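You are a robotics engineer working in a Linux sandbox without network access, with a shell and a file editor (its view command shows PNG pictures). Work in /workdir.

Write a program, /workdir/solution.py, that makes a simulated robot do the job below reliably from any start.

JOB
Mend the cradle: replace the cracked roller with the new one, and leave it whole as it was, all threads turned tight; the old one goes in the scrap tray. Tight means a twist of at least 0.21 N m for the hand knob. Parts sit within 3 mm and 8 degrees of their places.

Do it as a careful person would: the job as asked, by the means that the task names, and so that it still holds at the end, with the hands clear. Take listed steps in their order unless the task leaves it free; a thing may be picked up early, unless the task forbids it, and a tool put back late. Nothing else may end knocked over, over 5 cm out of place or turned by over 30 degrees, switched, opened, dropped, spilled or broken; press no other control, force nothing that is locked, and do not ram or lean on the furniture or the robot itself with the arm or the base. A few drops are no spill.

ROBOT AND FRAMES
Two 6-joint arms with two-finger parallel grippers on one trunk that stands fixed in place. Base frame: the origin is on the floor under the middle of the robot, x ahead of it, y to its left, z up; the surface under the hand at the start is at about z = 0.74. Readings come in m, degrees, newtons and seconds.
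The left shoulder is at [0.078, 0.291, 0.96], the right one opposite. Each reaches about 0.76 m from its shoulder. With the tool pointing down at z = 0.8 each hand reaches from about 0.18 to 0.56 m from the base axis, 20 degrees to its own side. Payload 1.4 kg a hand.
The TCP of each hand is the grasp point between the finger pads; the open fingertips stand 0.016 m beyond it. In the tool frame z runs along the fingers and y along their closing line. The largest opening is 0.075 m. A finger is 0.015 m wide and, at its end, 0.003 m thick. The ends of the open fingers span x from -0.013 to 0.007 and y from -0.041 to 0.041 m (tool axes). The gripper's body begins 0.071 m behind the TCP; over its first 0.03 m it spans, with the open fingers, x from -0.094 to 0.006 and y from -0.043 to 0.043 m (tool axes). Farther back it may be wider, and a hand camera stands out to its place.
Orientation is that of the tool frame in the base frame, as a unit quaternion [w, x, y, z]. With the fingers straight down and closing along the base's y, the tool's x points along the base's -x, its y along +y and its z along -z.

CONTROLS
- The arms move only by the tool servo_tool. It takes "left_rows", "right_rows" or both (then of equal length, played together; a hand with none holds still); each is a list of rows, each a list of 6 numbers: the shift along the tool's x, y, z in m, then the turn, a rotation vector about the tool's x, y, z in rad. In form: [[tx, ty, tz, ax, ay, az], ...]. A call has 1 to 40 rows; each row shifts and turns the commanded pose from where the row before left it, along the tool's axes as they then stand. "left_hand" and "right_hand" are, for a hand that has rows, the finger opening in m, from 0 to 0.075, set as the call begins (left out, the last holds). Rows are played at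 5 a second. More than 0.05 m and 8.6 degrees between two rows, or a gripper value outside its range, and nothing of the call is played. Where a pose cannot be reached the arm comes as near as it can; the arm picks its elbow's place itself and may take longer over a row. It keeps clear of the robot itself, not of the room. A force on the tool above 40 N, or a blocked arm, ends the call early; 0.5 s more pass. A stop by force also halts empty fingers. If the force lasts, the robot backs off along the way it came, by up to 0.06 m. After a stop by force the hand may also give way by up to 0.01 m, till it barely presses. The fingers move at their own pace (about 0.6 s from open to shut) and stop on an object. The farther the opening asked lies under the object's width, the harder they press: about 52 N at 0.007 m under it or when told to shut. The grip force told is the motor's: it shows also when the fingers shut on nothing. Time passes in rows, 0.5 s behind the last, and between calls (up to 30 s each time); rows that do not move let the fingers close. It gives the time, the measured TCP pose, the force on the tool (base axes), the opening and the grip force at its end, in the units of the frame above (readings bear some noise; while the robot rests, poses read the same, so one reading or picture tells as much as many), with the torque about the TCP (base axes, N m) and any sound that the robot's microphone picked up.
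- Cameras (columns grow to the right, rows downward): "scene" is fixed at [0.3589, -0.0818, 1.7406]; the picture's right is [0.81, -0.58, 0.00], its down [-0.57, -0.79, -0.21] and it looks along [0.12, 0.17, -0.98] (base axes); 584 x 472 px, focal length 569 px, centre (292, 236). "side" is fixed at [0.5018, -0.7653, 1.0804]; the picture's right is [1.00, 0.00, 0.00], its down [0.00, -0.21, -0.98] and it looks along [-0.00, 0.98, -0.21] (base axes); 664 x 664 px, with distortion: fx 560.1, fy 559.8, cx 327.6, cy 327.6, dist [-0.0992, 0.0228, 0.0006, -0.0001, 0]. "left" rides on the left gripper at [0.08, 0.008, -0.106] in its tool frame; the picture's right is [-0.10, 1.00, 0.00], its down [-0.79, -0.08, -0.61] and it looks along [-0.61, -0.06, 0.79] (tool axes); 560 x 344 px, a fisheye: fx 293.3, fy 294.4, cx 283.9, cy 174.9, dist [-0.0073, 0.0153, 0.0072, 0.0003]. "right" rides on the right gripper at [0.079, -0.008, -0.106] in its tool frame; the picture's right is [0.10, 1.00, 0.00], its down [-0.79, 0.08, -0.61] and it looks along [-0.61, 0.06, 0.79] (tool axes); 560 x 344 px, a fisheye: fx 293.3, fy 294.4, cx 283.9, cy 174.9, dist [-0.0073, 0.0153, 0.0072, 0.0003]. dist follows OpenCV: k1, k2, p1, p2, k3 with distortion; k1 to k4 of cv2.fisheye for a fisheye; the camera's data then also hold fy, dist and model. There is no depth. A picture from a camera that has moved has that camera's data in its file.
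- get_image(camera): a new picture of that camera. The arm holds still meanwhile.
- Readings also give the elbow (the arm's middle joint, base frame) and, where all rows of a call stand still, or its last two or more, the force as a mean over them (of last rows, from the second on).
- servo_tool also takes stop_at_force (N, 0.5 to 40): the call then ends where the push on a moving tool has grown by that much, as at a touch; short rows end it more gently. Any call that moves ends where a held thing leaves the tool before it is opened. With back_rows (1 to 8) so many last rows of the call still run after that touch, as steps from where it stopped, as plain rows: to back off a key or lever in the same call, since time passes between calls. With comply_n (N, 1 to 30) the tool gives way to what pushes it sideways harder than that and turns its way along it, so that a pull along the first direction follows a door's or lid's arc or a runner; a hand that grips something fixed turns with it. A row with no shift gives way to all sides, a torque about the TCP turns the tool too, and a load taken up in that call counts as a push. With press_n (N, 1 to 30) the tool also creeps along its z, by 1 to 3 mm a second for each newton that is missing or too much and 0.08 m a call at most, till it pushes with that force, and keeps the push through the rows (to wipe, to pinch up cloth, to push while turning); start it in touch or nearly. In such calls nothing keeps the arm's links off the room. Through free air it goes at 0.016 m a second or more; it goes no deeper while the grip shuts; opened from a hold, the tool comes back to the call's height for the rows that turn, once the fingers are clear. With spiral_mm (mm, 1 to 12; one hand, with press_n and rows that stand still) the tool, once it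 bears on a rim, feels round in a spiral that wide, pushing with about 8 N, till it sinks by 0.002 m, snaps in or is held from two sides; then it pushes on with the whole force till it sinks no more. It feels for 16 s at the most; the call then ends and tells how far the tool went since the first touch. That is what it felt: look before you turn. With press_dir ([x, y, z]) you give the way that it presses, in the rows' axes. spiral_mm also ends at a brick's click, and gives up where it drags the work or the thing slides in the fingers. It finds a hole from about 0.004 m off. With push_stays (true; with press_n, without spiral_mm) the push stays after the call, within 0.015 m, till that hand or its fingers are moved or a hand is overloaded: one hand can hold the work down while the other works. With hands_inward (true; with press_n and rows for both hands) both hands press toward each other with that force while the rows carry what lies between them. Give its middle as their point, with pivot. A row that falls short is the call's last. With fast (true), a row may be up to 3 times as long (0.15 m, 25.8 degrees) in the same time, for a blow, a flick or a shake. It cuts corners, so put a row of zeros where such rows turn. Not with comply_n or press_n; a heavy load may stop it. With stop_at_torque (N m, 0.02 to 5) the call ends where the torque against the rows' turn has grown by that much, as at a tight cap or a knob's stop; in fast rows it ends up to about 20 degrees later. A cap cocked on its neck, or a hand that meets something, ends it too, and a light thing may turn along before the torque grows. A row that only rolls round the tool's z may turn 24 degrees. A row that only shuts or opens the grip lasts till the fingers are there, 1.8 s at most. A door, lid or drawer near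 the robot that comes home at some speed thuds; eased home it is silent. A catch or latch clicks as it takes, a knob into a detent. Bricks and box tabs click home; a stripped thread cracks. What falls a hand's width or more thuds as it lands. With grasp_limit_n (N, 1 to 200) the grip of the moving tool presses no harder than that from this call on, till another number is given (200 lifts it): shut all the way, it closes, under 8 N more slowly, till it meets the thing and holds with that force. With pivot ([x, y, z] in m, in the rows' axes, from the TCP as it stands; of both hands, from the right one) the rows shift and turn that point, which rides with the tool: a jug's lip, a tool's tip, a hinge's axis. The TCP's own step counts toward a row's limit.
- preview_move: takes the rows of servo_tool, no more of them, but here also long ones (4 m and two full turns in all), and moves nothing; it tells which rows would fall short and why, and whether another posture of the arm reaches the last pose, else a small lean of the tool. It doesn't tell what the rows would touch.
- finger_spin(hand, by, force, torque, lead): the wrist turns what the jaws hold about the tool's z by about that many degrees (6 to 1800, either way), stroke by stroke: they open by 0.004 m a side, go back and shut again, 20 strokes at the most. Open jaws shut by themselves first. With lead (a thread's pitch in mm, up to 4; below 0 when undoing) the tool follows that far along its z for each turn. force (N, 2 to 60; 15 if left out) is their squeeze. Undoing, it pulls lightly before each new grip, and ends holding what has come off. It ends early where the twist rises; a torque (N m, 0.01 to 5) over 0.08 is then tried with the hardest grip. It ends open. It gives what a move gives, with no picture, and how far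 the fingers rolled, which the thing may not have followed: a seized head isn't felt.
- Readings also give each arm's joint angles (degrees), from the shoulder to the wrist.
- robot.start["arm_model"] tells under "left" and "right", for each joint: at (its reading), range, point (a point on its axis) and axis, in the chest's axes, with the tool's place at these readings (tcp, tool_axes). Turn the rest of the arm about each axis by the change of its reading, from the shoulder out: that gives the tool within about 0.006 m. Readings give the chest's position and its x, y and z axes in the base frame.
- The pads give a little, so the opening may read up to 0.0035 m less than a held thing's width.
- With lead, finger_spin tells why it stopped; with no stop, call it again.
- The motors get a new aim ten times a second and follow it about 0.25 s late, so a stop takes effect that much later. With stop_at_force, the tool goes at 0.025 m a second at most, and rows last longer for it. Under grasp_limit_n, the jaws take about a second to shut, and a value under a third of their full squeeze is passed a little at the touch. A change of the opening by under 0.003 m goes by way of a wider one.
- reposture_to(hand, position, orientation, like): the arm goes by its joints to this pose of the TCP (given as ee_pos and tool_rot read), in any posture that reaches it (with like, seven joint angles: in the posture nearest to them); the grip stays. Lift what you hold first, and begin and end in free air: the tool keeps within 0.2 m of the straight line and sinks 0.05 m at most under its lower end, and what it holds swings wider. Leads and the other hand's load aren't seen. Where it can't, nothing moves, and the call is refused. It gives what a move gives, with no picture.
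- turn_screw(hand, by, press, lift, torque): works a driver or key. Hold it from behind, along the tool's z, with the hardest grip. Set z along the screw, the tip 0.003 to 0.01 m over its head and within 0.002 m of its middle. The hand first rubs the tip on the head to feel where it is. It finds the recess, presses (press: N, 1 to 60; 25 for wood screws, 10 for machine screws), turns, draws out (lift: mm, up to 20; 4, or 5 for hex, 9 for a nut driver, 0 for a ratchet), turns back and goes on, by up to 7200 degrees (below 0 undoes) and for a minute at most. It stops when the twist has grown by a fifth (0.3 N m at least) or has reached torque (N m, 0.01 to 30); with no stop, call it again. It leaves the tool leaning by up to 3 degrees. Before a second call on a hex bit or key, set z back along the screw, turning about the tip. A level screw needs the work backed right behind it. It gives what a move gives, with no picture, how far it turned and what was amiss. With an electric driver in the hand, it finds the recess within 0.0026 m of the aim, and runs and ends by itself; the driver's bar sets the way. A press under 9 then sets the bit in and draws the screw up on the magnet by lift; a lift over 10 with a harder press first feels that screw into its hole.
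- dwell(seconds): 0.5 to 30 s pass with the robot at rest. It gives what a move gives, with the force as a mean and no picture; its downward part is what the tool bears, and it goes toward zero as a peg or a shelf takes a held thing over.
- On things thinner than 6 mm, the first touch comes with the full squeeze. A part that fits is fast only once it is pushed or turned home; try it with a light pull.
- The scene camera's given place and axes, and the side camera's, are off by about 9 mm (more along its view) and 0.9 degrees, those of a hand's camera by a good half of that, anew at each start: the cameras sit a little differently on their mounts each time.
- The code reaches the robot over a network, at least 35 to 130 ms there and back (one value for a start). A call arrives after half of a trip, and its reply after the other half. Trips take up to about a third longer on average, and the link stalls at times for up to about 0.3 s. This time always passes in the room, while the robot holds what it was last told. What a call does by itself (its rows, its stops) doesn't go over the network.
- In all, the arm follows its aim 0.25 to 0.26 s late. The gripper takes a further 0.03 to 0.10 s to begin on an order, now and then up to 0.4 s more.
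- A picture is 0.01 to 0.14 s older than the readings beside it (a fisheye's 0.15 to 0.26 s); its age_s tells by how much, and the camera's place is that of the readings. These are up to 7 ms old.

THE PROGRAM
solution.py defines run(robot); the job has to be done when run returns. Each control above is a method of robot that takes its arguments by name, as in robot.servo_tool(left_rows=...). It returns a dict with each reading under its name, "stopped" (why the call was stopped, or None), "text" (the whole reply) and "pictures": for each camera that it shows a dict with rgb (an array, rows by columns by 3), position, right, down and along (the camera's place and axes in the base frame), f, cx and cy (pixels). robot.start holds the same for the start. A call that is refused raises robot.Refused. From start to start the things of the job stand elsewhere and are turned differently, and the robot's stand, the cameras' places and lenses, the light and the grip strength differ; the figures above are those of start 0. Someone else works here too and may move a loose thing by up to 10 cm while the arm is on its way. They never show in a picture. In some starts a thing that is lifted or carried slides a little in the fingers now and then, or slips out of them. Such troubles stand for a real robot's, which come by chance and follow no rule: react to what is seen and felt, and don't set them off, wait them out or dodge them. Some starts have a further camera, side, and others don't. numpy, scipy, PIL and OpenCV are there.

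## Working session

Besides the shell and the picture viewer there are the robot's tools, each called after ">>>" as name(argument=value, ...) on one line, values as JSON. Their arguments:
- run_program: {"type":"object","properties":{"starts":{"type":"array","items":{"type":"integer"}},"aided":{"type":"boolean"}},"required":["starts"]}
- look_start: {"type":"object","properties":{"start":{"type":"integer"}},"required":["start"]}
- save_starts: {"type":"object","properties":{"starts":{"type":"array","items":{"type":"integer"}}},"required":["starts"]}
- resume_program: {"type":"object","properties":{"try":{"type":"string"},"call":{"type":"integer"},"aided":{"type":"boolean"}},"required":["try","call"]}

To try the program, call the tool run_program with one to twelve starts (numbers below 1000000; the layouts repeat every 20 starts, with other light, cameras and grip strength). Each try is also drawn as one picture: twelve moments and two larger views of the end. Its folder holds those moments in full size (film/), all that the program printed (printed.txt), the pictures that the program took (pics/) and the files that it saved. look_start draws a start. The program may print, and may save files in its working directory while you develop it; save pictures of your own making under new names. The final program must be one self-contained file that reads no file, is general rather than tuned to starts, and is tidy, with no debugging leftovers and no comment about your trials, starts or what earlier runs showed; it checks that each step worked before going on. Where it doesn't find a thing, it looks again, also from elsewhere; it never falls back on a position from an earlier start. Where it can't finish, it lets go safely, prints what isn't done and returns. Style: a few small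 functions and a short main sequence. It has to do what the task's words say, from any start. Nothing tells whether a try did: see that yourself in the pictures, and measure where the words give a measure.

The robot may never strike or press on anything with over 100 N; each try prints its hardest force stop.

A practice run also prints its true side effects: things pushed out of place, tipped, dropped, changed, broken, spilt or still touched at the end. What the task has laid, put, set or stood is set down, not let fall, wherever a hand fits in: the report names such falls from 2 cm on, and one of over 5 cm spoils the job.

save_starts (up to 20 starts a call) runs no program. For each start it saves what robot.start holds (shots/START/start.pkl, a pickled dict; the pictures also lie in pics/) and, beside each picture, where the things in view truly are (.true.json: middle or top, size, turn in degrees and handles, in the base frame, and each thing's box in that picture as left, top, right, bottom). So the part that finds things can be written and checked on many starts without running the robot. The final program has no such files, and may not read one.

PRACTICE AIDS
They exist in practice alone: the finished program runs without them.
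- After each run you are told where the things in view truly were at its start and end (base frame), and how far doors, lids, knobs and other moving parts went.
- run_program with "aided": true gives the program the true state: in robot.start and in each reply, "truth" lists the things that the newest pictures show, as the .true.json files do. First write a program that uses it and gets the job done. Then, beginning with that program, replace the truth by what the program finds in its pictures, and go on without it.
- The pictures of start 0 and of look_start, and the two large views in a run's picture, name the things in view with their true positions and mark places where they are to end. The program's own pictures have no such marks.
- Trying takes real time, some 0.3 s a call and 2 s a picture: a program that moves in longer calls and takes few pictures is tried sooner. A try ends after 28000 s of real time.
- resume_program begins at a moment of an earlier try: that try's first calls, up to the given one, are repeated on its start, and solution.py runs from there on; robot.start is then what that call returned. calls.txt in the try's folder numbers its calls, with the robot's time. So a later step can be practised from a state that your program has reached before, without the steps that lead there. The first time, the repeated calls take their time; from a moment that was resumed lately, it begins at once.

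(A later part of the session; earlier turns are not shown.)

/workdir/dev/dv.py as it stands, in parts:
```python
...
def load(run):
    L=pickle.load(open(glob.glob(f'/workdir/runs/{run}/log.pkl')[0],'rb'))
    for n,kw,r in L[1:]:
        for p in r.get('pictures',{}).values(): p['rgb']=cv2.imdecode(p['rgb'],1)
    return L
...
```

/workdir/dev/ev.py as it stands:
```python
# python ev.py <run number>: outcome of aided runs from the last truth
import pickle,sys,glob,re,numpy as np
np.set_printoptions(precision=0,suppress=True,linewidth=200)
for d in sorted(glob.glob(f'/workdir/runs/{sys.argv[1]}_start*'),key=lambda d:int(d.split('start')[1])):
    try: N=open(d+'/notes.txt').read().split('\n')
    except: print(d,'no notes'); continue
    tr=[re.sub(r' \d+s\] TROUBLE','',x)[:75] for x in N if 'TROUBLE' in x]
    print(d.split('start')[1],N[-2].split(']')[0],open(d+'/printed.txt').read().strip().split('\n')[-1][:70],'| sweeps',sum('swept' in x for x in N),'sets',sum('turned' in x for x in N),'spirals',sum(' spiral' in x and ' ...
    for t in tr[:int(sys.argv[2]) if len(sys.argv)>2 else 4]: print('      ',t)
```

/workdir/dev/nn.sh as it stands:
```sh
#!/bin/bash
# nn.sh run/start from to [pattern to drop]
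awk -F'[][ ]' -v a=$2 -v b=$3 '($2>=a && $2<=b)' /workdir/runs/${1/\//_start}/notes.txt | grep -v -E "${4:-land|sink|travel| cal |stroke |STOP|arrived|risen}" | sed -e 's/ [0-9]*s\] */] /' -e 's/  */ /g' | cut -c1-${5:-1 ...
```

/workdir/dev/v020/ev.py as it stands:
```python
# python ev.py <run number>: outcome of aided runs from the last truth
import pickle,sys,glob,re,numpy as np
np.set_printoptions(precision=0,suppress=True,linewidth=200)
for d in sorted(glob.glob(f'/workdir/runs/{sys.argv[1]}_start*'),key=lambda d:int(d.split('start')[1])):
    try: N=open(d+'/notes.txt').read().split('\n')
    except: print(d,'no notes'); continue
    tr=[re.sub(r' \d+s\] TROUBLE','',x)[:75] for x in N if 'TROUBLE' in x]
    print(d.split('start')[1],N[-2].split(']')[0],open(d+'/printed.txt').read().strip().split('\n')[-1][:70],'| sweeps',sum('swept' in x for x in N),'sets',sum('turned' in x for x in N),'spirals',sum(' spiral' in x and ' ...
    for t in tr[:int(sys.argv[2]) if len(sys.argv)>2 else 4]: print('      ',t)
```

>>> run_program(starts=[25,28,31,38,43,37,21,27,32,34,20,22], aided=true)

```text
start 25: the program ran to its end; ended at 1904 s after 1071 calls; force stops 0; side effects: none; picture: runs/023_start25/film.png
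truly, at the start (base frame, m): roller cradle middle [0.489, 0.133, 0.775], turned -72.0 degrees; roller middle [0.472, 0.186, 0.782], turned -72.0 degrees; roller middle [0.748, -0.184, 0.767], turned 99.0 degrees; roller middle [0.507, 0.08, 0.782], turned -72.0 degrees; keeper frame middle [0.489, 0.133, 0.807], turned -72.0 degrees; hand knob middle [0.458, 0.23, 0.806], turned -72.0 degrees; hand knob middle [0.521, 0.036, 0.806], turned -72.0 degrees; cracked roller middle [0.489, 0.133, 0.782], turned -72.0 degrees; turn scrap top [0.283, 0.277, 0.744], turned -17.0 degrees; scrap tray middle [0.283, 0.277, 0.757], turned -17.0 degrees
truly, at the end (base frame, m): roller cradle middle [0.49, 0.133, 0.775], turned -72.0 degrees; roller middle [0.472, 0.187, 0.782], turned -72.0 degrees; roller middle [0.489, 0.133, 0.782], turned -72.0 degrees; roller middle [0.507, 0.08, 0.782], turned -72.0 degrees; keeper frame middle [0.491, 0.132, 0.807], turned -72.0 degrees; hand knob middle [0.459, 0.23, 0.806], turned -7.0 degrees; hand knob middle [0.521, 0.036, 0.806], turned -139.0 degrees; cracked roller middle [0.282, 0.279, 0.768], turned -17.0 degrees; turn scrap top [0.283, 0.277, 0.744], turned -17.0 degrees; scrap tray middle [0.283, 0.277, 0.757], turned -17.0 degrees
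Trouble: something is in the way of the left hand
Trouble: the hand knob is not where it was
The cradle is mended.

start 28: the program ran to its end; ended at 1981 s after 1053 calls; force stops 0; side effects: none; picture: runs/023_start28/film.png
truly, at the start (base frame, m): roller cradle middle [0.479, 0.086, 0.775], turned -34.0 degrees; roller middle [0.433, 0.118, 0.782], turned -34.0 degrees; roller middle [0.644, -0.086, 0.764], turned 77.0 degrees; roller middle [0.526, 0.055, 0.782], turned -34.0 degrees; keeper frame middle [0.479, 0.086, 0.807], turned -34.0 degrees; hand knob middle [0.395, 0.144, 0.806], turned -34.0 degrees; hand knob middle [0.564, 0.029, 0.806], turned -34.0 degrees; cracked roller middle [0.479, 0.086, 0.782], turned -34.0 degrees; turn scrap top [0.26, 0.225, 0.744], turned -39.0 degrees; scrap tray middle [0.26, 0.225, 0.757], turned -39.0 degrees
truly, at the end (base frame, m): roller cradle middle [0.48, 0.087, 0.775], turned -34.0 degrees; roller middle [0.433, 0.118, 0.782], turned -34.0 degrees; roller middle [0.481, 0.088, 0.782], turned 146.0 degrees; roller middle [0.526, 0.056, 0.782], turned -34.0 degrees; keeper frame middle [0.481, 0.087, 0.807], turned -34.0 degrees; hand knob middle [0.395, 0.143, 0.806], turned 5.0 degrees; hand knob middle [0.565, 0.03, 0.806], turned 18.0 degrees; cracked roller middle [0.268, 0.22, 0.768], turned 141.0 degrees; turn scrap top [0.26, 0.225, 0.744], turned -39.0 degrees; scrap tray middle [0.26, 0.225, 0.757], turned -39.0 degrees
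Trouble: the hand knob has slid in the fingers
The cradle is mended.

start 31: the program ran to its end; ended at 2395 s after 1303 calls; force stops 0; side effects: none; picture: runs/023_start31/film.png
truly, at the start (base frame, m): roller cradle middle [0.505, 0.021, 0.775], turned -11.0 degrees; roller middle [0.45, 0.032, 0.782], turned -11.0 degrees; roller middle [0.6, -0.257, 0.767], turned 83.0 degrees; roller middle [0.56, 0.011, 0.782], turned -11.0 degrees; keeper frame middle [0.505, 0.021, 0.807], turned -11.0 degrees; hand knob middle [0.405, 0.04, 0.806], turned -11.0 degrees; hand knob middle [0.605, 0.002, 0.806], turned -11.0 degrees; cracked roller middle [0.505, 0.021, 0.782], turned -11.0 degrees; turn scrap top [0.275, 0.192, 0.744], turned -23.0 degrees; scrap tray middle [0.275, 0.192, 0.757], turned -23.0 degrees; roller leaflet middle [0.638, 0.278, 0.873], turned -44.0 degrees; spares tray middle [0.686, -0.204, 0.746], turned -40.0 degrees
truly, at the end (base frame, m): roller cradle middle [0.504, 0.02, 0.775], turned -12.0 degrees; roller middle [0.449, 0.031, 0.782], turned -12.0 degrees; roller middle [0.505, 0.021, 0.782], turned 168.0 degrees; roller middle [0.558, 0.009, 0.782], turned -12.0 degrees; keeper frame middle [0.505, 0.019, 0.807], turned -11.0 degrees; hand knob middle [0.404, 0.04, 0.806], turned 28.0 degrees; hand knob middle [0.604, 0.0, 0.806], turned -62.0 degrees; cracked roller middle [0.276, 0.192, 0.768], turned -23.0 degrees; turn scrap top [0.275, 0.193, 0.744], turned -23.0 degrees
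The cradle is mended.

start 38: the program ran to its end; ended at 1792 s after 1045 calls; force stops 0; side effects: none; picture: runs/023_start38/film.png
truly, at the start (base frame, m): roller cradle middle [0.504, 0.064, 0.775], turned -98.0 degrees; roller middle [0.512, 0.119, 0.782], turned -98.0 degrees; roller middle [0.617, -0.163, 0.764], turned 60.0 degrees; roller middle [0.495, 0.008, 0.782], turned -98.0 degrees; keeper frame middle [0.504, 0.064, 0.807], turned -98.0 degrees; hand knob middle [0.518, 0.165, 0.806], turned -98.0 degrees; hand knob middle [0.489, -0.037, 0.806], turned -98.0 degrees; cracked roller middle [0.504, 0.064, 0.782], turned -98.0 degrees; turn scrap top [0.322, 0.226, 0.744], turned -20.0 degrees; scrap tray middle [0.322, 0.226, 0.757], turned -20.0 degrees; roller leaflet middle [0.745, 0.272, 0.873], turned -62.0 degrees
truly, at the end (base frame, m): roller cradle middle [0.504, 0.064, 0.775], turned -98.0 degrees; roller middle [0.512, 0.12, 0.782], turned -98.0 degrees; roller middle [0.504, 0.065, 0.782], turned 81.0 degrees; roller middle [0.496, 0.009, 0.782], turned -98.0 degrees; keeper frame middle [0.505, 0.064, 0.807], turned -99.0 degrees; hand knob middle [0.519, 0.165, 0.806], turned -104.0 degrees; hand knob middle [0.489, -0.037, 0.806], turned 153.0 degrees; cracked roller middle [0.324, 0.227, 0.768], turned -19.0 degrees; turn scrap top [0.322, 0.226, 0.744], turned -20.0 degrees
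Trouble: something is in the way of the right hand
The cradle is mended.

start 43: the program ran to its end; ended at 2309 s after 1411 calls; force stops 0; side effects: none; picture: runs/023_start43/film.png
truly, at the start (base frame, m): roller cradle middle [0.498, 0.052, 0.775], turned -7.0 degrees; roller middle [0.442, 0.059, 0.782], turned -7.0 degrees; roller middle [0.755, -0.112, 0.767], turned 85.0 degrees; roller middle [0.553, 0.045, 0.782], turned -7.0 degrees; keeper frame middle [0.498, 0.052, 0.807], turned -7.0 degrees; hand knob middle [0.396, 0.065, 0.806], turned -7.0 degrees; hand knob middle [0.599, 0.039, 0.806], turned -7.0 degrees; cracked roller middle [0.498, 0.052, 0.782], turned -7.0 degrees; turn scrap top [0.23, 0.396, 0.744], turned -67.0 degrees; scrap tray middle [0.23, 0.396, 0.757], turned -67.0 degrees
truly, at the end (base frame, m): roller cradle middle [0.498, 0.052, 0.775], turned -7.0 degrees; roller middle [0.442, 0.059, 0.782], turned -7.0 degrees; roller middle [0.498, 0.051, 0.782], turned -7.0 degrees; roller middle [0.554, 0.044, 0.782], turned -7.0 degrees; keeper frame middle [0.499, 0.052, 0.807], turned -7.0 degrees; hand knob middle [0.397, 0.065, 0.806], turned 69.0 degrees; hand knob middle [0.599, 0.038, 0.806], turned 15.0 degrees; cracked roller middle [0.274, 0.411, 0.768], turned -67.0 degrees; turn scrap top [0.257, 0.408, 0.744], turned -68.0 degrees; scrap tray middle [0.257, 0.408, 0.757], turned -68.0 degrees
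Trouble: the cracked roller is not where it was
The cradle is mended.

start 37: the program ran to its end; ended at 2326 s after 1237 calls; force stops 0; side effects: none; picture: runs/023_start37/film.png
truly, at the start (base frame, m): roller cradle middle [0.491, -0.075, 0.775], turned -39.0 degrees; roller middle [0.448, -0.039, 0.782], turned -39.0 degrees; roller middle [0.611, -0.22, 0.764], turned -51.0 degrees; roller middle [0.534, -0.111, 0.782], turned -39.0 degrees; keeper frame middle [0.491, -0.075, 0.807], turned -39.0 degrees; hand knob middle [0.412, -0.01, 0.806], turned -39.0 degrees; hand knob middle [0.57, -0.14, 0.806], turned -39.0 degrees; cracked roller middle [0.491, -0.075, 0.782], turned -39.0 degrees; turn scrap top [0.193, 0.196, 0.744], turned -74.0 degrees; scrap tray middle [0.193, 0.196, 0.757], turned -74.0 degrees; spares tray middle [0.693, -0.252, 0.746], turned -57.0 degrees; roller leaflet middle [0.664, 0.197, 0.873], turned -44.0 degrees
truly, at the end (base frame, m): roller cradle middle [0.492, -0.075, 0.775], turned -40.0 degrees; roller middle [0.448, -0.039, 0.782], turned -40.0 degrees; roller middle [0.493, -0.075, 0.782], turned -40.0 degrees; roller middle [0.534, -0.11, 0.782], turned -40.0 degrees; keeper frame middle [0.492, -0.076, 0.807], turned -39.0 degrees; hand knob middle [0.413, -0.01, 0.806], turned 10.0 degrees; hand knob middle [0.57, -0.14, 0.806], turned -92.0 degrees; cracked roller middle [0.244, 0.209, 0.768], turned -74.0 degrees; turn scrap top [0.226, 0.208, 0.744], turned -74.0 degrees; scrap tray middle [0.226, 0.208, 0.757], turned -74.0 degrees
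Trouble: the keeper frame does not go into its place
The cradle is mended.

start 21: the program ran to its end; ended at 1968 s after 1025 calls; force stops 0; side effects: none; picture: runs/023_start21/film.png
truly, at the start (base frame, m): roller cradle middle [0.479, 0.113, 0.775], turned -22.0 degrees; roller middle [0.427, 0.134, 0.782], turned -22.0 degrees; roller middle [0.586, -0.117, 0.764], turned -137.0 degrees; roller middle [0.531, 0.093, 0.782], turned -22.0 degrees; keeper frame middle [0.479, 0.113, 0.807], turned -22.0 degrees; hand knob middle [0.384, 0.151, 0.806], turned -22.0 degrees; hand knob middle [0.573, 0.075, 0.806], turned -22.0 degrees; cracked roller middle [0.479, 0.113, 0.782], turned -22.0 degrees; turn scrap top [0.264, 0.291, 0.744], turned -84.0 degrees; scrap tray middle [0.264, 0.291, 0.757], turned -84.0 degrees; roller leaflet middle [0.681, 0.311, 0.873], turned -36.0 degrees
truly, at the end (base frame, m): roller cradle middle [0.478, 0.113, 0.775], turned -22.0 degrees; roller middle [0.426, 0.134, 0.782], turned -22.0 degrees; roller middle [0.479, 0.114, 0.782], turned -22.0 degrees; roller middle [0.53, 0.093, 0.782], turned -22.0 degrees; keeper frame middle [0.478, 0.113, 0.807], turned -22.0 degrees; hand knob middle [0.384, 0.151, 0.806], turned -124.0 degrees; hand knob middle [0.573, 0.075, 0.806], turned 16.0 degrees; cracked roller middle [0.276, 0.297, 0.768], turned 96.0 degrees; turn scrap top [0.264, 0.291, 0.744], turned -84.0 degrees; scrap tray middle [0.264, 0.291, 0.757], turned -84.0 degrees
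The cradle is mended.

start 27: the program ran to its end; ended at 1451 s after 879 calls; force stops 0; side effects: none; picture: runs/023_start27/film.png
truly, at the start (base frame, m): roller cradle middle [0.466, -0.368, 0.775], turned -81.0 degrees; roller middle [0.458, -0.312, 0.782], turned -81.0 degrees; roller middle [0.5, -0.654, 0.764], turned -80.0 degrees; roller middle [0.475, -0.423, 0.782], turned -81.0 degrees; keeper frame middle [0.466, -0.368, 0.807], turned -81.0 degrees; hand knob middle [0.451, -0.267, 0.806], turned -81.0 degrees; hand knob middle [0.482, -0.469, 0.806], turned -81.0 degrees; cracked roller middle [0.466, -0.368, 0.782], turned -81.0 degrees; turn scrap top [0.46, 0.079, 0.744], turned -108.0 degrees; scrap tray middle [0.46, 0.079, 0.757], turned -108.0 degrees; spares tray middle [0.44, -0.565, 0.746], turned -90.0 degrees
truly, at the end (base frame, m): roller cradle middle [0.467, -0.368, 0.775], turned -81.0 degrees; roller middle [0.458, -0.312, 0.782], turned -81.0 degrees; roller middle [0.466, -0.368, 0.782], turned -82.0 degrees; roller middle [0.475, -0.422, 0.782], turned -81.0 degrees; keeper frame middle [0.467, -0.368, 0.807], turned -82.0 degrees; hand knob middle [0.451, -0.267, 0.806], turned -177.0 degrees; hand knob middle [0.482, -0.469, 0.806], turned -34.0 degrees; cracked roller middle [0.456, 0.052, 0.768], turned -109.0 degrees; turn scrap top [0.46, 0.079, 0.744], turned -108.0 degrees; spares tray middle [0.44, -0.565, 0.746], turned -90.0 degrees
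The cradle is mended.

start 32: the program ran to its end; ended at 2351 s after 1370 calls; force stops 0; side effects: none; picture: runs/023_start32/film.png
truly, at the start (base frame, m): roller cradle middle [0.493, 0.039, 0.775], turned -9.0 degrees; roller middle [0.438, 0.048, 0.782], turned -9.0 degrees; roller middle [0.785, -0.208, 0.767], turned -130.0 degrees; roller middle [0.549, 0.031, 0.782], turned -9.0 degrees; keeper frame middle [0.493, 0.039, 0.807], turned -9.0 degrees; hand knob middle [0.392, 0.055, 0.806], turned -9.0 degrees; hand knob middle [0.594, 0.024, 0.806], turned -9.0 degrees; cracked roller middle [0.493, 0.039, 0.782], turned -9.0 degrees; turn scrap top [0.257, 0.178, 0.744], turned -55.0 degrees; scrap tray middle [0.257, 0.178, 0.757], turned -55.0 degrees
truly, at the end (base frame, m): roller cradle middle [0.493, 0.039, 0.775], turned -9.0 degrees; roller middle [0.437, 0.048, 0.782], turned -9.0 degrees; roller middle [0.494, 0.04, 0.782], turned -9.0 degrees; roller middle [0.548, 0.031, 0.782], turned -9.0 degrees; keeper frame middle [0.493, 0.039, 0.807], turned -8.0 degrees; hand knob middle [0.393, 0.055, 0.806], turned -39.0 degrees; hand knob middle [0.594, 0.024, 0.806], turned -14.0 degrees; cracked roller middle [0.266, 0.17, 0.768], turned -55.0 degrees; turn scrap top [0.258, 0.178, 0.744], turned -55.0 degrees; scrap tray middle [0.258, 0.178, 0.757], turned -55.0 degrees
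The cradle is mended.

start 34: the program ran to its end; ended at 830 s after 521 calls; force stops 3, the hardest at 40 N; side effects: none; picture: runs/023_start34/film.png
truly, at the start (base frame, m): roller cradle middle [0.346, -0.278, 0.775], turned -35.0 degrees; roller middle [0.3, -0.246, 0.782], turned -35.0 degrees; roller middle [0.492, -0.592, 0.764], turned -160.0 degrees; roller middle [0.392, -0.311, 0.782], turned -35.0 degrees; keeper frame middle [0.346, -0.278, 0.807], turned -35.0 degrees; hand knob middle [0.263, -0.22, 0.806], turned -35.0 degrees; hand knob middle [0.43, -0.337, 0.806], turned -35.0 degrees; cracked roller middle [0.346, -0.278, 0.782], turned -35.0 degrees; turn scrap top [0.331, -0.029, 0.744], turned -73.0 degrees; scrap tray middle [0.331, -0.029, 0.757], turned -73.0 degrees
truly, at the end (base frame, m): roller cradle middle [0.346, -0.278, 0.775], turned -35.0 degrees; roller middle [0.3, -0.246, 0.782], turned -35.0 degrees; roller middle [0.346, -0.279, 0.782], turned -35.0 degrees; roller middle [0.392, -0.31, 0.782], turned -35.0 degrees; keeper frame middle [0.528, -0.043, 0.755], turned 105.0 degrees; hand knob middle [0.429, -0.155, 0.748], turned -84.0 degrees; hand knob middle [0.484, -0.449, 0.748], turned 67.0 degrees; cracked roller middle [0.334, -0.027, 0.768], turned -73.0 degrees; turn scrap top [0.331, -0.029, 0.744], turned -73.0 degrees; scrap tray middle [0.331, -0.029, 0.757], turned -73.0 degrees; roller leaflet middle [0.67, -0.442, 0.873], turned -90.0 degrees
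Trouble: the right arm stopped in row 13 (right hand): the held thing left the tool; the commanded pose is now the measured one
Trouble: the right arm stopped in row 7 (right hand): the arm was blocked; the commanded pose is now the measured one
Trouble: the right arm stopped in row 7 (right hand): the arm was blocked; the commanded pose is now the measured one
Trouble: the right arm stopped in row 8 (right hand): the arm was blocked; the commanded pose is now the measured one
Trouble: the right arm stopped in row 7 (right hand): the force on the tool passed its limit at 40 N (the readings are from after the stop); the commanded pose is now the measured one
Not done: put the frame back; set the second knob on; set the first knob on; tighten the first knob; tighten the second knob; look the work over

start 20: the program ran to its end; ended at 1435 s after 872 calls; force stops 0; side effects: none; picture: runs/023_start20/film.png
truly, at the start (base frame, m): roller cradle middle [0.475, 0.062, 0.775], turned -28.0 degrees; roller middle [0.426, 0.088, 0.782], turned -28.0 degrees; roller middle [0.745, -0.066, 0.764], turned -24.0 degrees; roller middle [0.524, 0.035, 0.782], turned -28.0 degrees; keeper frame middle [0.475, 0.062, 0.807], turned -28.0 degrees; hand knob middle [0.385, 0.11, 0.806], turned -28.0 degrees; hand knob middle [0.565, 0.013, 0.806], turned -28.0 degrees; cracked roller middle [0.475, 0.062, 0.782], turned -28.0 degrees; turn scrap top [0.322, 0.246, 0.744], turned -60.0 degrees; scrap tray middle [0.322, 0.246, 0.757], turned -60.0 degrees
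truly, at the end (base frame, m): roller cradle middle [0.475, 0.061, 0.775], turned -28.0 degrees; roller middle [0.425, 0.088, 0.782], turned -28.0 degrees; roller middle [0.476, 0.06, 0.782], turned 152.0 degrees; roller middle [0.524, 0.035, 0.782], turned -28.0 degrees; keeper frame middle [0.476, 0.06, 0.807], turned -28.0 degrees; hand knob middle [0.225, 0.101, 0.748], turned -22.0 degrees; hand knob middle [0.543, 0.219, 0.748], turned -38.0 degrees; cracked roller middle [0.322, 0.248, 0.768], turned 121.0 degrees; turn scrap top [0.322, 0.246, 0.744], turned -60.0 degrees; scrap tray middle [0.322, 0.246, 0.757], turned -60.0 degrees
Trouble: the hand knob has slid in the fingers
Trouble: the hand knob is not where it was
Trouble: no hand can reach the hand knob
Trouble: no hand can reach the hand knob
Trouble: no hand can reach the hand knob
Not done: set the second knob on; set the first knob on; tighten the first knob; tighten the second knob; look the work over

start 22: the program ran to its end; ended at 149 s after 86 calls; force stops 0; side effects: none; picture: runs/023_start22/film.png
truly, at the start (base frame, m): roller cradle middle [0.443, -0.042, 0.775], turned -1.0 degrees; roller middle [0.387, -0.041, 0.782], turned -1.0 degrees; roller middle [0.742, -0.207, 0.767], turned -145.0 degrees; roller middle [0.499, -0.043, 0.782], turned -1.0 degrees; keeper frame middle [0.443, -0.042, 0.807], turned -1.0 degrees; hand knob middle [0.341, -0.04, 0.806], turned -1.0 degrees; hand knob middle [0.545, -0.044, 0.806], turned -1.0 degrees; cracked roller middle [0.443, -0.042, 0.782], turned -1.0 degrees; turn scrap top [0.301, 0.195, 0.744], turned -51.0 degrees; scrap tray middle [0.301, 0.195, 0.757], turned -51.0 degrees; roller leaflet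 middle [0.674, 0.199, 0.873], turned -34.0 degrees
truly, at the end (base frame, m): roller cradle middle [0.443, -0.042, 0.775], turned -1.0 degrees; roller middle [0.387, -0.041, 0.782], turned -1.0 degrees; roller middle [0.742, -0.207, 0.767], turned -145.0 degrees; roller middle [0.499, -0.043, 0.782], turned -1.0 degrees; keeper frame middle [0.443, -0.042, 0.807], turned -1.0 degrees; hand knob middle [0.341, -0.04, 0.806], turned -1.0 degrees; hand knob middle [0.545, -0.044, 0.806], turned -1.0 degrees; cracked roller middle [0.443, -0.042, 0.782], turned -1.0 degrees; turn scrap top [0.301, 0.195, 0.744], turned -51.0 degrees
Trouble: no hand can put the keeper frame aside
Trouble: no hand can put the keeper frame aside
Trouble: no hand can put the keeper frame aside
Trouble: no hand can put the keeper frame aside
Trouble: no hand can put the keeper frame aside
Not done: lay the new roller ready; unscrew the first knob; unscrew the second knob; lift the frame off; lay the cracked roller in the scrap tray; put the new roller in; put the frame back; set the second knob on; set the first knob on; tighten the first knob; tighten the second knob; look the work over
```

```bash
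cd /workdir/dev; python ev.py 023 3 | cut -c1-140; ./nn.sh 023/22 0 60 'land|sink|travel|STOP|arrived|risen|sync' 130 | head -30
```

```text
20 [872 1428s Not done: set the second knob on; set the first knob on; tighten the f | sweeps 0 sets 1 spirals 1 hovers 3
       [838 the hand knob has slid in the fingers
       [864 the hand knob is not where it was
       [870 no hand can reach the hand knob
21 [1025 1968s The cradle is mended. | sweeps 0 sets 2 spirals 1 hovers 4
22 [86 143s Not done: lay the new roller ready; unscrew the first knob; unscrew th | sweeps 0 sets 0 spirals 0 hovers 0
       [77 no hand can put the keeper frame aside
       [83 no hand can put the keeper frame aside
       [84 no hand can put the keeper frame aside
25 [1071 1904s The cradle is mended. | sweeps 0 sets 2 spirals 1 hovers 5
       [285 something is in the way of the left hand
       [304 the hand knob is not where it was
27 [879 1451s The cradle is mended. | sweeps 0 sets 2 spirals 1 hovers 4
28 [1053 1981s The cradle is mended. | sweeps 0 sets 2 spirals 1 hovers 4
       [276 the hand knob has slid in the fingers
31 [1303 2395s The cradle is mended. | sweeps 0 sets 2 spirals 1 hovers 4
32 [1370 2350s The cradle is mended. | sweeps 0 sets 2 spirals 1 hovers 4
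34 [521 830s Not done: put the frame back; set the second knob on; set the first kn | sweeps 0 sets 0 spirals 0 hovers 1
       [499 the right arm stopped in row 13 (right hand): the held thing left the 
       [504 the right arm stopped in row 7 (right hand): the arm was blocked; the 
       [509 the right arm stopped in row 7 (right hand): the arm was blocked; the 
37 [1237 2326s The cradle is mended. | sweeps 0 sets 2 spirals 7 hovers 10
       [684 the keeper frame does not go into its place
38 [1045 1792s The cradle is mended. | sweeps 0 sets 3 spirals 0 hovers 5
       [485 something is in the way of the right hand
43 [1411 2309s The cradle is mended. | sweeps 0 sets 3 spirals 1 hovers 5
       [718 the cracked roller is not where it was
[0] STEP get_ready
[7] find cradle 0.03 1.73 z 0 | truth-me [-0. -2.] yaw 0 foot 0.740 tilt 0
[7] find scrap tray 0.03 1.58 z 0 
[7] find new roller 0.03 1.75 z 24 | truth-me [ 2. -3.] yaw -1 foot 0.735 tilt 11
[39] cal 0.83 [ 0.48 22.6 -2.41 4.83 3.19 0.85]
[39] cal 0.84 [-1.44 2. -2.71 0.43 0.45 -0.18]
[39] cal 0.86 [-1.13 1.75 -0.76 0.09 -0.64 0.43]
[39] cal 0.89 [ 0.78 -5.21 3.22 0.35 -0.4 -0.09]
[39] cal 0.81 [ 0.43 -1.39 -0.27 -0.08 0.12 0.15]
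[39] cal 0.80 [-2.31 -0.73 -0.87 -0.3 0.49 -0.16]
[39] calib left 6 2.2 [0.48 0.74 2.41 2.39 2.01 0.96] [-22.43 6.31 -15.56]
```

```bash
cd /workdir/dev; a=$(grep -m1 "TROUBLE" ../runs/023_start34/notes.txt | sed -e 's/^\[//' -e 's/ .*//'); ./nn.sh 023/34 $((a-22)) $((a+40)) 'zzz' 150; echo; a=$(grep -m1 "TROUBLE" ../runs/023_start20/notes.txt | sed -e 's/^\[//' -e 's/ .*//'); ./nn.sh 023/20 $((a-45)) 999 'land|sink' 150 | head -70
```

```text
[479] put [-0.6 0.8 -0.5] yaw 0 tilt 4
[479] STEP put_back
[479] plan carry the keeper frame to its place 0.0
[479] take keeper frame right [ 1. -74. 30.5] tool z [ 0.01 0.01 -1. ] | truth-me [12. -2.] yaw -1 foot 0.740 tilt 0
[480] sync0 [-2. -0.1 0. 0. 0.51 0.06]
[480] travel right [849.88 0. 28.13] [486.18 -59. 835.36]
[485] look keeper frame 0.88 312 [ 0.12 0.98 -1.11 -0.18 0.05 0.02]
[486] land [-1.7 -1.74 -3.14 -0.37 0.29 0.09] q3 56
[488] look keeper frame 0.84 300 [-1.36 -0.5 -0.68 0.14 -0.12 -0.11]
[489] land [ 0.47 -1.11 -0.19 0.03 0.26 -0.12] q3 59
[490] width 0.0076 | truth-me [13. -3.] yaw -1 foot 0.740 tilt 0
[491] risen [ -5.51 -4.56 -10.75 -1.16 1.36 0.1 ]
[492] land [-5.29 -0.48 -6.04 -0.2 1.92 -0.17] q3 55
[493] land [-3.87 -0.23 -5.09 -0.41 1.3 0.29] q3 55
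[494] land [-3.99 -2.28 -2.48 -0.28 0.68 -0.18] q3 57
[496] hand keeper frame 0.87 230 [ 0.41 -0.55 0.51 0.14 -0.29 -0.44]
[496] lifted | truth-me [13. -1.] yaw -1 foot 0.768 tilt 1
[496] plan put the keeper frame there 0.0
[497] travel right [985.7 50. 30. ] [ 374.92 -222.8 870.61]
[498] STOP stopped in row 13 (right hand): the held thing left the tool; the commanded pose is now the measured one
[499] short [-26.85 -36.35 73.28 -27.46 -1.77 113.74]
[499] TROUBLE the right arm stopped in row 13 (right hand): the held thing left the tool; the commanded pose is now the measured one
[499] STEP put_back
[503] STOP stopped in row 7 (right hand): the arm was blocked; the commanded pose is now the measured one
[504] short [ 0.43 -4.95 -10.92 11.55 0.99 -0.97]
[504] TROUBLE the right arm stopped in row 7 (right hand): the arm was blocked; the commanded pose is now the measured one
[504] STEP put_back
[508] STOP stopped in row 7 (right hand): the arm was blocked; the commanded pose is now the measured one
[509] short [ 0.67 -5.85 -11.25 7.46 1.29 -1.04]
[509] TROUBLE the right arm stopped in row 7 (right hand): the arm was blocked; the commanded pose is now the measured one
[509] STEP put_back
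[511] STOP stopped in row 8 (right hand): the arm was blocked; the commanded pose is now the measured one
[512] short [ 0.51 -3.66 -12.99 7.16 1.2 -0.71]
[512] TROUBLE the right arm stopped in row 8 (right hand): the arm was blocked; the commanded pose is now the measured one
[512] STEP put_back
[514] STOP stopped in row 7 (right hand): the force on the tool passed its limit at 40 N (the readings are from after the stop); the commanded pose is
[515] short [ 0.71 -4.43 -12.25 9.65 1.05 -0.92]
[515] TROUBLE the right arm stopped in row 7 (right hand): the force on the tool passed its limit at 40 N (the readings are from after the stop); the 
[517] STOP stopped in row 8 (right hand): the force on the tool passed its limit at 40 N (the readings are from after the stop); the commanded pose is
[518] short [ 0.16 -5.24 -11.94 9.75 0.52 -1.16]
[519] sync0 [ 2.3 1.7 6.1 0.67 -0.82 0.11]
[519] travel right [985.02 0. 30. ] [ 98.1 -516.76 1020. ]
[520] STOP stopped in row 8 (right hand): the force on the tool passed its limit at 40 N (the readings are from after the stop); the commanded pose is
[521] short [-116.53 -75.22 65.49 17.6 -2.35 70.42]

[793] look hand knob 0.88 72 [ 0.23 -0.5 -0.21 -0. 0. -0. ]
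[796] look hand knob 0.89 72 [-0.1 -0.61 0.02 0. -0. 0. ]
[798] width 0.0299 | truth-me [24. 21.] yaw 76 foot 0.740 tilt 0
[799] risen [ 1.34 -2.4 -1.02 -0.33 -0.54 0.07]
[803] hand hand knob 0.98 42 [-2.16 0.05 -1.38 0. 0.07 -0. ]
[803] lifted | truth-me [23. 19.] yaw 66 foot 0.772 tilt 2
[804] travel left [853.57 0. 27.99] [359.78 93.59 856.33]
[806] arrived [ 3.45 -1.45 2.43 -0.26 -0.43 0.46]
[808] hand hand knob 0.31 49 [ 0.72 0.05 0.49 0.01 0. -0.01]
[808] look cradle 0.88 143 [-0.83 0.93 0.58 0.19 0.25 0.17]
[811] hand hand knob 0.76 42 [-0.95 -0.02 -0.61 -0.01 0.03 -0. ]
[811] look cradle 0.76 108 [ 1.27 -1.03 0.45 -0.16 -0.26 -0.08]
[814] hand hand knob 0.93 43 [ 0.15 0.24 0.16 0.01 0.06 -0.01]
[814] look cradle 0.75 101 [-0.14 -0.2 -0.3 -0.01 0.04 -0.03]
[816] above [-1.79 0.26 17.43 0.05 0.12 0.02] true [-0.5 0.8 16. ] yaw 60 tilt 2
[819] down [-1.82 -0.37 6.2 ] true [-0.5 0.8 13. ] yaw 60 tilt 2
[820] turned true [ 0.8 2.6 13. ] yaw -30 tilt 1
[827] pull 8.4
[829] pull 14.9
[833] pull 26.7
[834] travel left [857.16 0. 27.99] [359.85 92.98 857.16]
[836] arrived [ 2.98 -1.58 2.36 -0.23 -0.64 0.08]
[838] hand hand knob 0.23 43 [ 2.06 -0.07 1.39 -0. -0. 0.01]
[838] TROUBLE the hand knob has slid in the fingers
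[838] STEP start_thread
[840] plan put the hand knob aside 1.1
[841] travel left [849.89 0. 29.58] [259.67 63.42 789.89]
[843] arrived [-4.64 -0.04 -2.49 0.04 0.21 -0.85]
[852] laid hand knob dz 2.6 | truth-me [23. 20.] yaw 68 foot 0.740 tilt 0
[855] look hand knob 0.88 72 [ 0.71 0.56 -0.05 0. 0. 0. ]
[856] travel left [834.94 0. 28.09] [ 98.3 516.66 1020. ]
[859] find cradle 0.03 1.83 z 0 | truth-me [21. 19.] yaw 0 foot 0.740 tilt 0
[859] find scrap tray 0.03 1.47 z 0 | truth-me [22. 19.] yaw -0 foot 0.740 tilt 0
[859] find cracked roller 0.03 1.64 z 24 | truth-me [20. 17.] yaw 0 foot 0.739 tilt 11
[859] find hand knob 0.03 1.88 z 0 | truth-me [23. 20.] yaw -68 foot 0.740 tilt 0
[859] find hand knob 0.03 1.87 z 0 | truth-me [21. 19.] yaw -21 foot 0.740 tilt 0
[859] plan turn the hand knob 0.0
[859] strokes left 0 -125.0 55.0
[859] plan reach the hand knob 0.1
[859] take hand knob left [-0. -1. 21.5] tool z [-0. 0. -1.] | truth-me [21. 19.] yaw -21 foot 0.740 tilt 0
[860] travel left [833.5 0. 27.55] [260.01 64.28 821.5 ]
[864] look hand knob 0.00 72 [ 0. -0. -0. 0. -0. 0.]
[864] TROUBLE the hand knob is not where it was
[864] STEP start_thread
[867] travel left [849.5 0. 30. ] [ 98.3 516.66 1020. ]
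[870] find cradle 0.03 1.84 z 0 | truth-me [21. 19.] yaw 0 foot 0.740 tilt 0
[870] find scrap tray 0.03 1.48 z 0 | truth-me [22. 19.] yaw -0 foot 0.740 tilt 0
[870] find cracked roller 0.03 1.63 z 24 | truth-me [21. 17.] yaw 0 foot 0.739 tilt 11
[870] find hand knob 0.03 1.85 z 0 | truth-me [23. 20.] yaw 21 foot 0.740 tilt 0
[870] find hand knob 0.03 0.00
[870] find hand knob 0.4 1.28 z 0 | truth-me [21. 19.] yaw 69 foot 0.740 tilt 0
[870] plan turn the hand knob 0.0
[870] strokes left 0 -125.0 55.0
[870] TROUBLE no hand can reach the hand knob
[870] STEP start_thread
[871] find cradle 0.03 1.85 z 0 | truth-me [21. 19.] yaw 0 foot 0.740 tilt 0
[871] find scrap tray 0.03 1.48 z 0 | truth-me [22. 19.] yaw -0 foot 0.740 tilt 0
[871] find cracked roller 0.03 1.66 z 24 | truth-me [21. 17.] yaw 1 foot 0.739 tilt 11
[871] find hand knob 0.03 1.90 z 0 | truth-me [23. 20.] yaw -68 foot 0.740 tilt 0
[871] find hand knob 0.03 1.68 z 0 | truth-me [21. 19.] yaw -21 foot 0.740 tilt 0
[871] plan turn the hand knob 0.0
[871] strokes left 0 -125.0 55.0
[871] TROUBLE no hand can reach the hand knob
[871] STEP start_thread
[872] find cradle 0.03 1.85 z 0 | truth-me [21. 19.] yaw 0 foot 0.740 tilt 0
[872] find scrap tray 0.03 1.48 z 0 | truth-me [22. 19.] yaw -0 foot 0.740 tilt 0
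[872] find cracked roller 0.03 1.63 z 24 | truth-me [20. 17.] yaw 1 foot 0.739 tilt 11
[872] find hand knob 0.03 1.85 z 0 | truth-me [23. 20.] yaw 21 foot 0.740 tilt 0
[872] find hand knob 0.03 1.66 z 0 | truth-me [21. 19.] yaw 69 foot 0.740 tilt 0
[872] plan turn the hand knob 0.0
```

View /workdir/runs/023_start34/film.png

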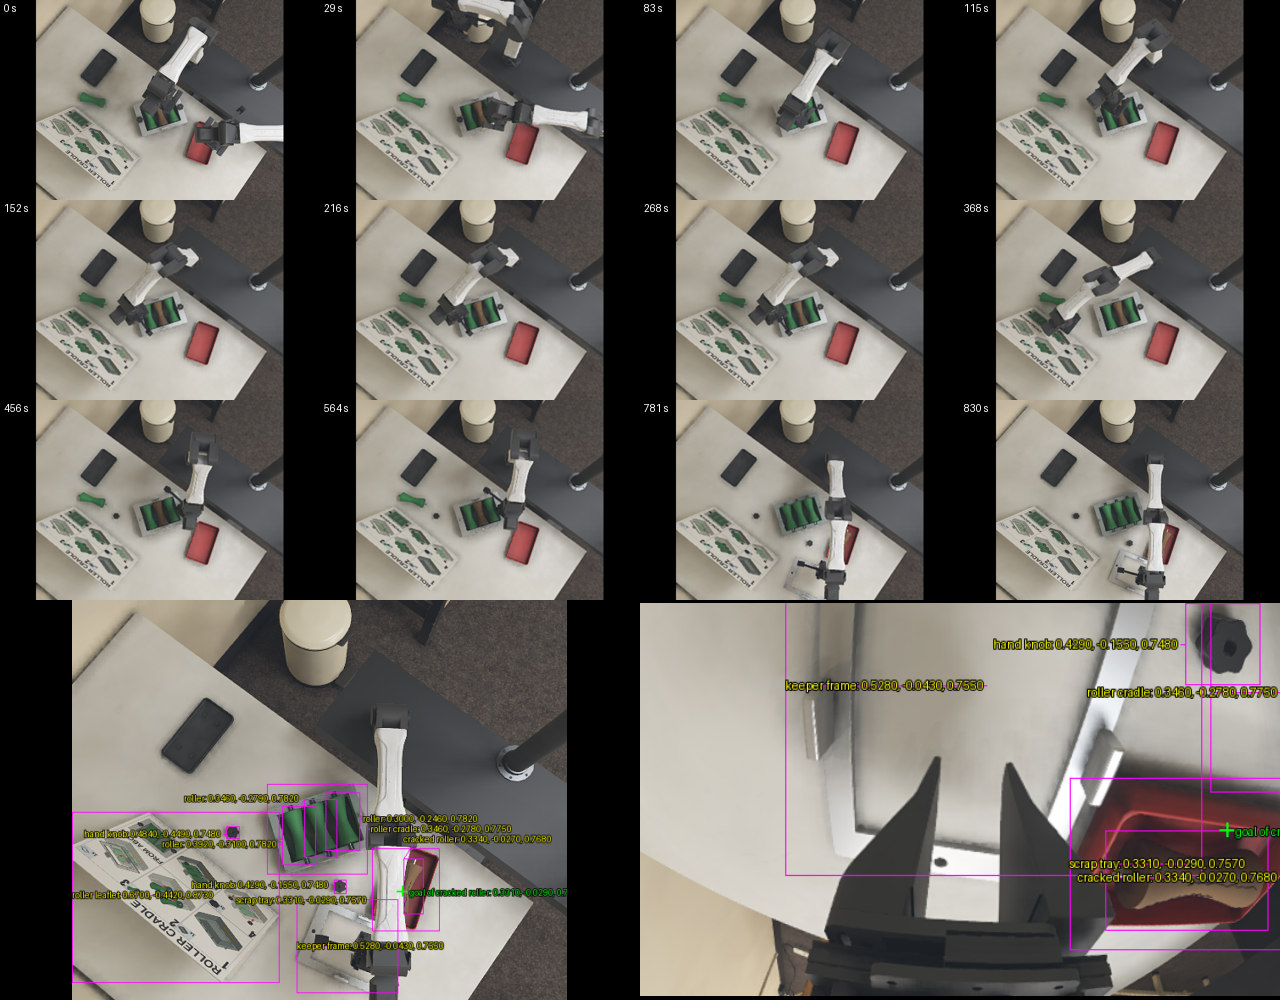

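```bash
cd /workdir/dev; python - <<'E'
import pickle,numpy as np
np.set_printoptions(precision=1,suppress=True,linewidth=200)
L=pickle.load(open('/workdir/runs/023_start34/log.pkl','rb'))
print({k:np.array(v).round(2).tolist() for k,v in L[0][2]['arm_model']['right'].items() if k in('range',)})
for i in range(494,512):
    n,kw,r=L[i]
    if 'right_ee_pos' in r: print(i,n,len(kw.get('right_rows',[])),np.array(r['right_ee_pos'])*1000,r['right_wrist_force'],r['right_gripper_width'],np.array(r['right_joint angles']),np.array(r['right_elbow'])*1000,[(t['centre'],t['tilt']) for t in r.get('truth',[]) if t['name']=='keeper frame'][:1])
print(L[498][2]['text'][:900]); print(L[503][2]['text'][:500])
E
```

```text
{'range': [[-148.0, 173.0], [-88.0, 118.0], [0.0, 0.0], [2.0, 175.0], [-88.0, 88.0], [2.0, 178.0], [-118.0, 118.0]]}
494 servo_tool 7 [487.8 -42.7 805.2] [-2.5, -2.4, -2.4] 0.0076 [ 35.6  58.8   0.   56.6  59.2  89.8 -65.7] [ 259.  -161.3 1096.8] [([0.566, -0.041, 0.785], 1)]
495 dwell 0 [487.8 -42.7 805.1] [-2.1, -1.7, -1.9] 0.0076 [ 35.6  58.8   0.   56.6  59.1  89.8 -65.7] [ 259.  -161.3 1096.8] [([0.566, -0.041, 0.785], 1)]
497 reposture_to 0 [487.8 -42.7 805. ] [-1.7, -1.9, -2.3] 0.0076 [ 35.6  58.8   0.   56.6  59.1  89.8 -65.7] [ 259.  -161.3 1096.8] [([0.566, -0.041, 0.785], 1)]
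498 servo_tool 40 [521.8 -22.3 930.4] [2.2, 1.6, 1.1] 0.0 [ 35.6  56.8   0.   33.2  73.4  91.1 -65.7] [ 256.4 -159.7 1104.3] [([0.528, -0.043, 0.755], 0)]
499 reposture_to 0 [522.9 -23.1 931.8] [1.3, 1.7, -0.1] 0.0 [ 35.6  56.6   0.   33.2  73.3  91.3 -65.7] [ 256.4 -159.7 1104.3] [([0.528, -0.043, 0.755], 0)]
500 reposture_to 0 [523.9 -22.9 932.9] [3.2, 1.6, 0.3] 0.0 [ 35.5  56.5   0.   33.3  73.   91.3 -65.7] [ 256.7 -158.6 1105.9] [([0.528, -0.043, 0.755], 0)]
501 servo_tool 1 [526.3 -20.5 940.3] [-4.9, -2.5, -2.1] 0.0 [ 35.5  55.6   0.   33.5  72.1  91.2 -65.7] [ 252.6 -164.7 1110.8] [([0.528, -0.043, 0.755], 0)]
502 servo_tool 2 [528.4 -18.7 945.2] [1.9, 2.4, 1.9] 0.014 [ 35.6  56.1   0.   31.6  72.7  91.2 -65.7] [ 255.1 -160.4 1110.3] [([0.528, -0.043, 0.755], 0)]
503 servo_tool 8 [544.   -5.9 930.7] [-2.9, -1.8, -2.2] 0.014 [ 35.8  58.6   0.   31.2  67.8  91.5 -66.4] [ 259.  -157.  1097.1] [([0.528, -0.043, 0.755], 0)]
504 reposture_to 0 [539.8  -8.5 915.3] [5.2, 3.9, 0.5] 0.014 [ 35.8  60.3   0.   30.8  69.2  91.5 -66.4] [ 262.3 -155.  1090.9] [([0.528, -0.043, 0.755], 0)]
505 reposture_to 0 [543.6  -5.8 923.6] [2.7, 1.2, 0.4] 0.014 [ 35.8  59.3   0.   31.2  67.9  91.4 -66.4] [ 260.1 -155.2 1094.4] [([0.528, -0.043, 0.755], 0)]
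506 servo_tool 1 [545.3  -5.  936.8] [-5.3, -3.4, -1.4] 0.014 [ 35.8  57.9   0.   31.3  67.5  91.4 -66.4] [ 258.  -157.1 1097.2] [([0.528, -0.043, 0.755], 0)]
507 servo_tool 2 [543.6  -5.4 933.6] [1.4, 1.0, 1.5] 0.028 [ 35.8  58.8   0.   30.2  68.6  91.4 -66.4] [ 257.5 -154.  1096.6] [([0.528, -0.043, 0.755], 0)]
508 servo_tool 8 [542.5  -6.1 899.1] [3.9, 2.2, 1.3] 0.028 [ 35.9  61.9   0.   31.4  67.6  91.4 -67. ] [ 265.1 -153.3 1084. ] [([0.528, -0.043, 0.755], 0)]
509 reposture_to 0 [539.1  -8.9 887.7] [5.7, 3.6, 0.7] 0.028 [ 35.8  63.1   0.   31.1  68.5  91.4 -67. ] [ 269.1 -149.9 1081.9] [([0.528, -0.043, 0.755], 0)]
510 reposture_to 0 [544.5  -5.1 906.1] [-4.8, -4.3, -0.8] 0.028 [ 35.8  60.9   0.   31.8  66.9  91.3 -67. ] [ 262.1 -152.3 1086. ] [([0.528, -0.043, 0.755], 0)]
511 servo_tool 8 [539.3  -8.4 887. ] [-2.1, -1.1, -0.8] 0.028 [ 35.9  61.7   0.   34.2  66.4  91.4 -67.9] [ 262.4 -149.4 1085.1] [([0.528, -0.043, 0.755], 0)]
time_s: 802.9
left_ee_pos: [0.0921, 0.5108, 1.023]
left_tool_rot: [0.004, -0.653, 0.757, 0.016]
left_wrist_force: [0.2, 0.2, 0.1]
left_wrist_torque: [0.0, -0.01, 0.02]
left_gripper_width: 0.0747
left_finger_force: 0.1
left_joint angles: [-80.6, -4.0, 0.0, 98.4, 84.0, 91.1, 0.9]
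left_elbow: [0.0636, 0.2992, 1.221]
right_ee_pos: [0.5218, -0.0223, 0.9304]
right_tool_rot: [-0.138, 0.765, -0.628, 0.047]
right_wrist_force: [2.2, 1.6, 1.1]
right_wrist_torque: [0.04, 0.0, 0.0]
right_gripper_width: 0.0
right_finger_force: 38.9
right_joint angles: [35.6, 56.8, 0.0, 33.2, 73.4, 91.1, -65.7]
right_elbow: [0.2564, -0.1597, 1.1043]
right joints allow a turn about the tool's z of: [10.0, -50.0]
chest position: [-0.0001, -0.0001, 0.9598]
chest axes: [[1.0, 0.0, 0.0], [0.0, 1.0, 0.0], [0.0, 0.0, 1.0]]
stopped in row 13 (right hand): the held thing left the tool; the commanded pose is now the measured one
time_s: 808.3
left_ee_pos: [0.0921, 0.5108, 1.023]
left_tool_rot: [0.004, -0.653, 0.757, 0.016]
left_wrist_force: [-0.9, 1.0, 0.5]
left_wrist_torque: [-0.01, -0.01, 0.02]
left_gripper_width: 0.0747
left_finger_force: 0.2
left_joint angles: [-80.6, -4.0, 0.0, 98.4, 84.0, 91.1, 0.9]
left_elbow: [0.0636, 0.2992, 1.221]
right_ee_pos: [0.544, -0.0059, 0.9307]
right_tool_rot: [-0.184, 0.762, -0.618, 0.064]
right_wrist_force: [-2.9, -1.8, -2.2]
right_wrist_torque: [-0.04, 0.02, 0.01]
right_gripper_widt
```

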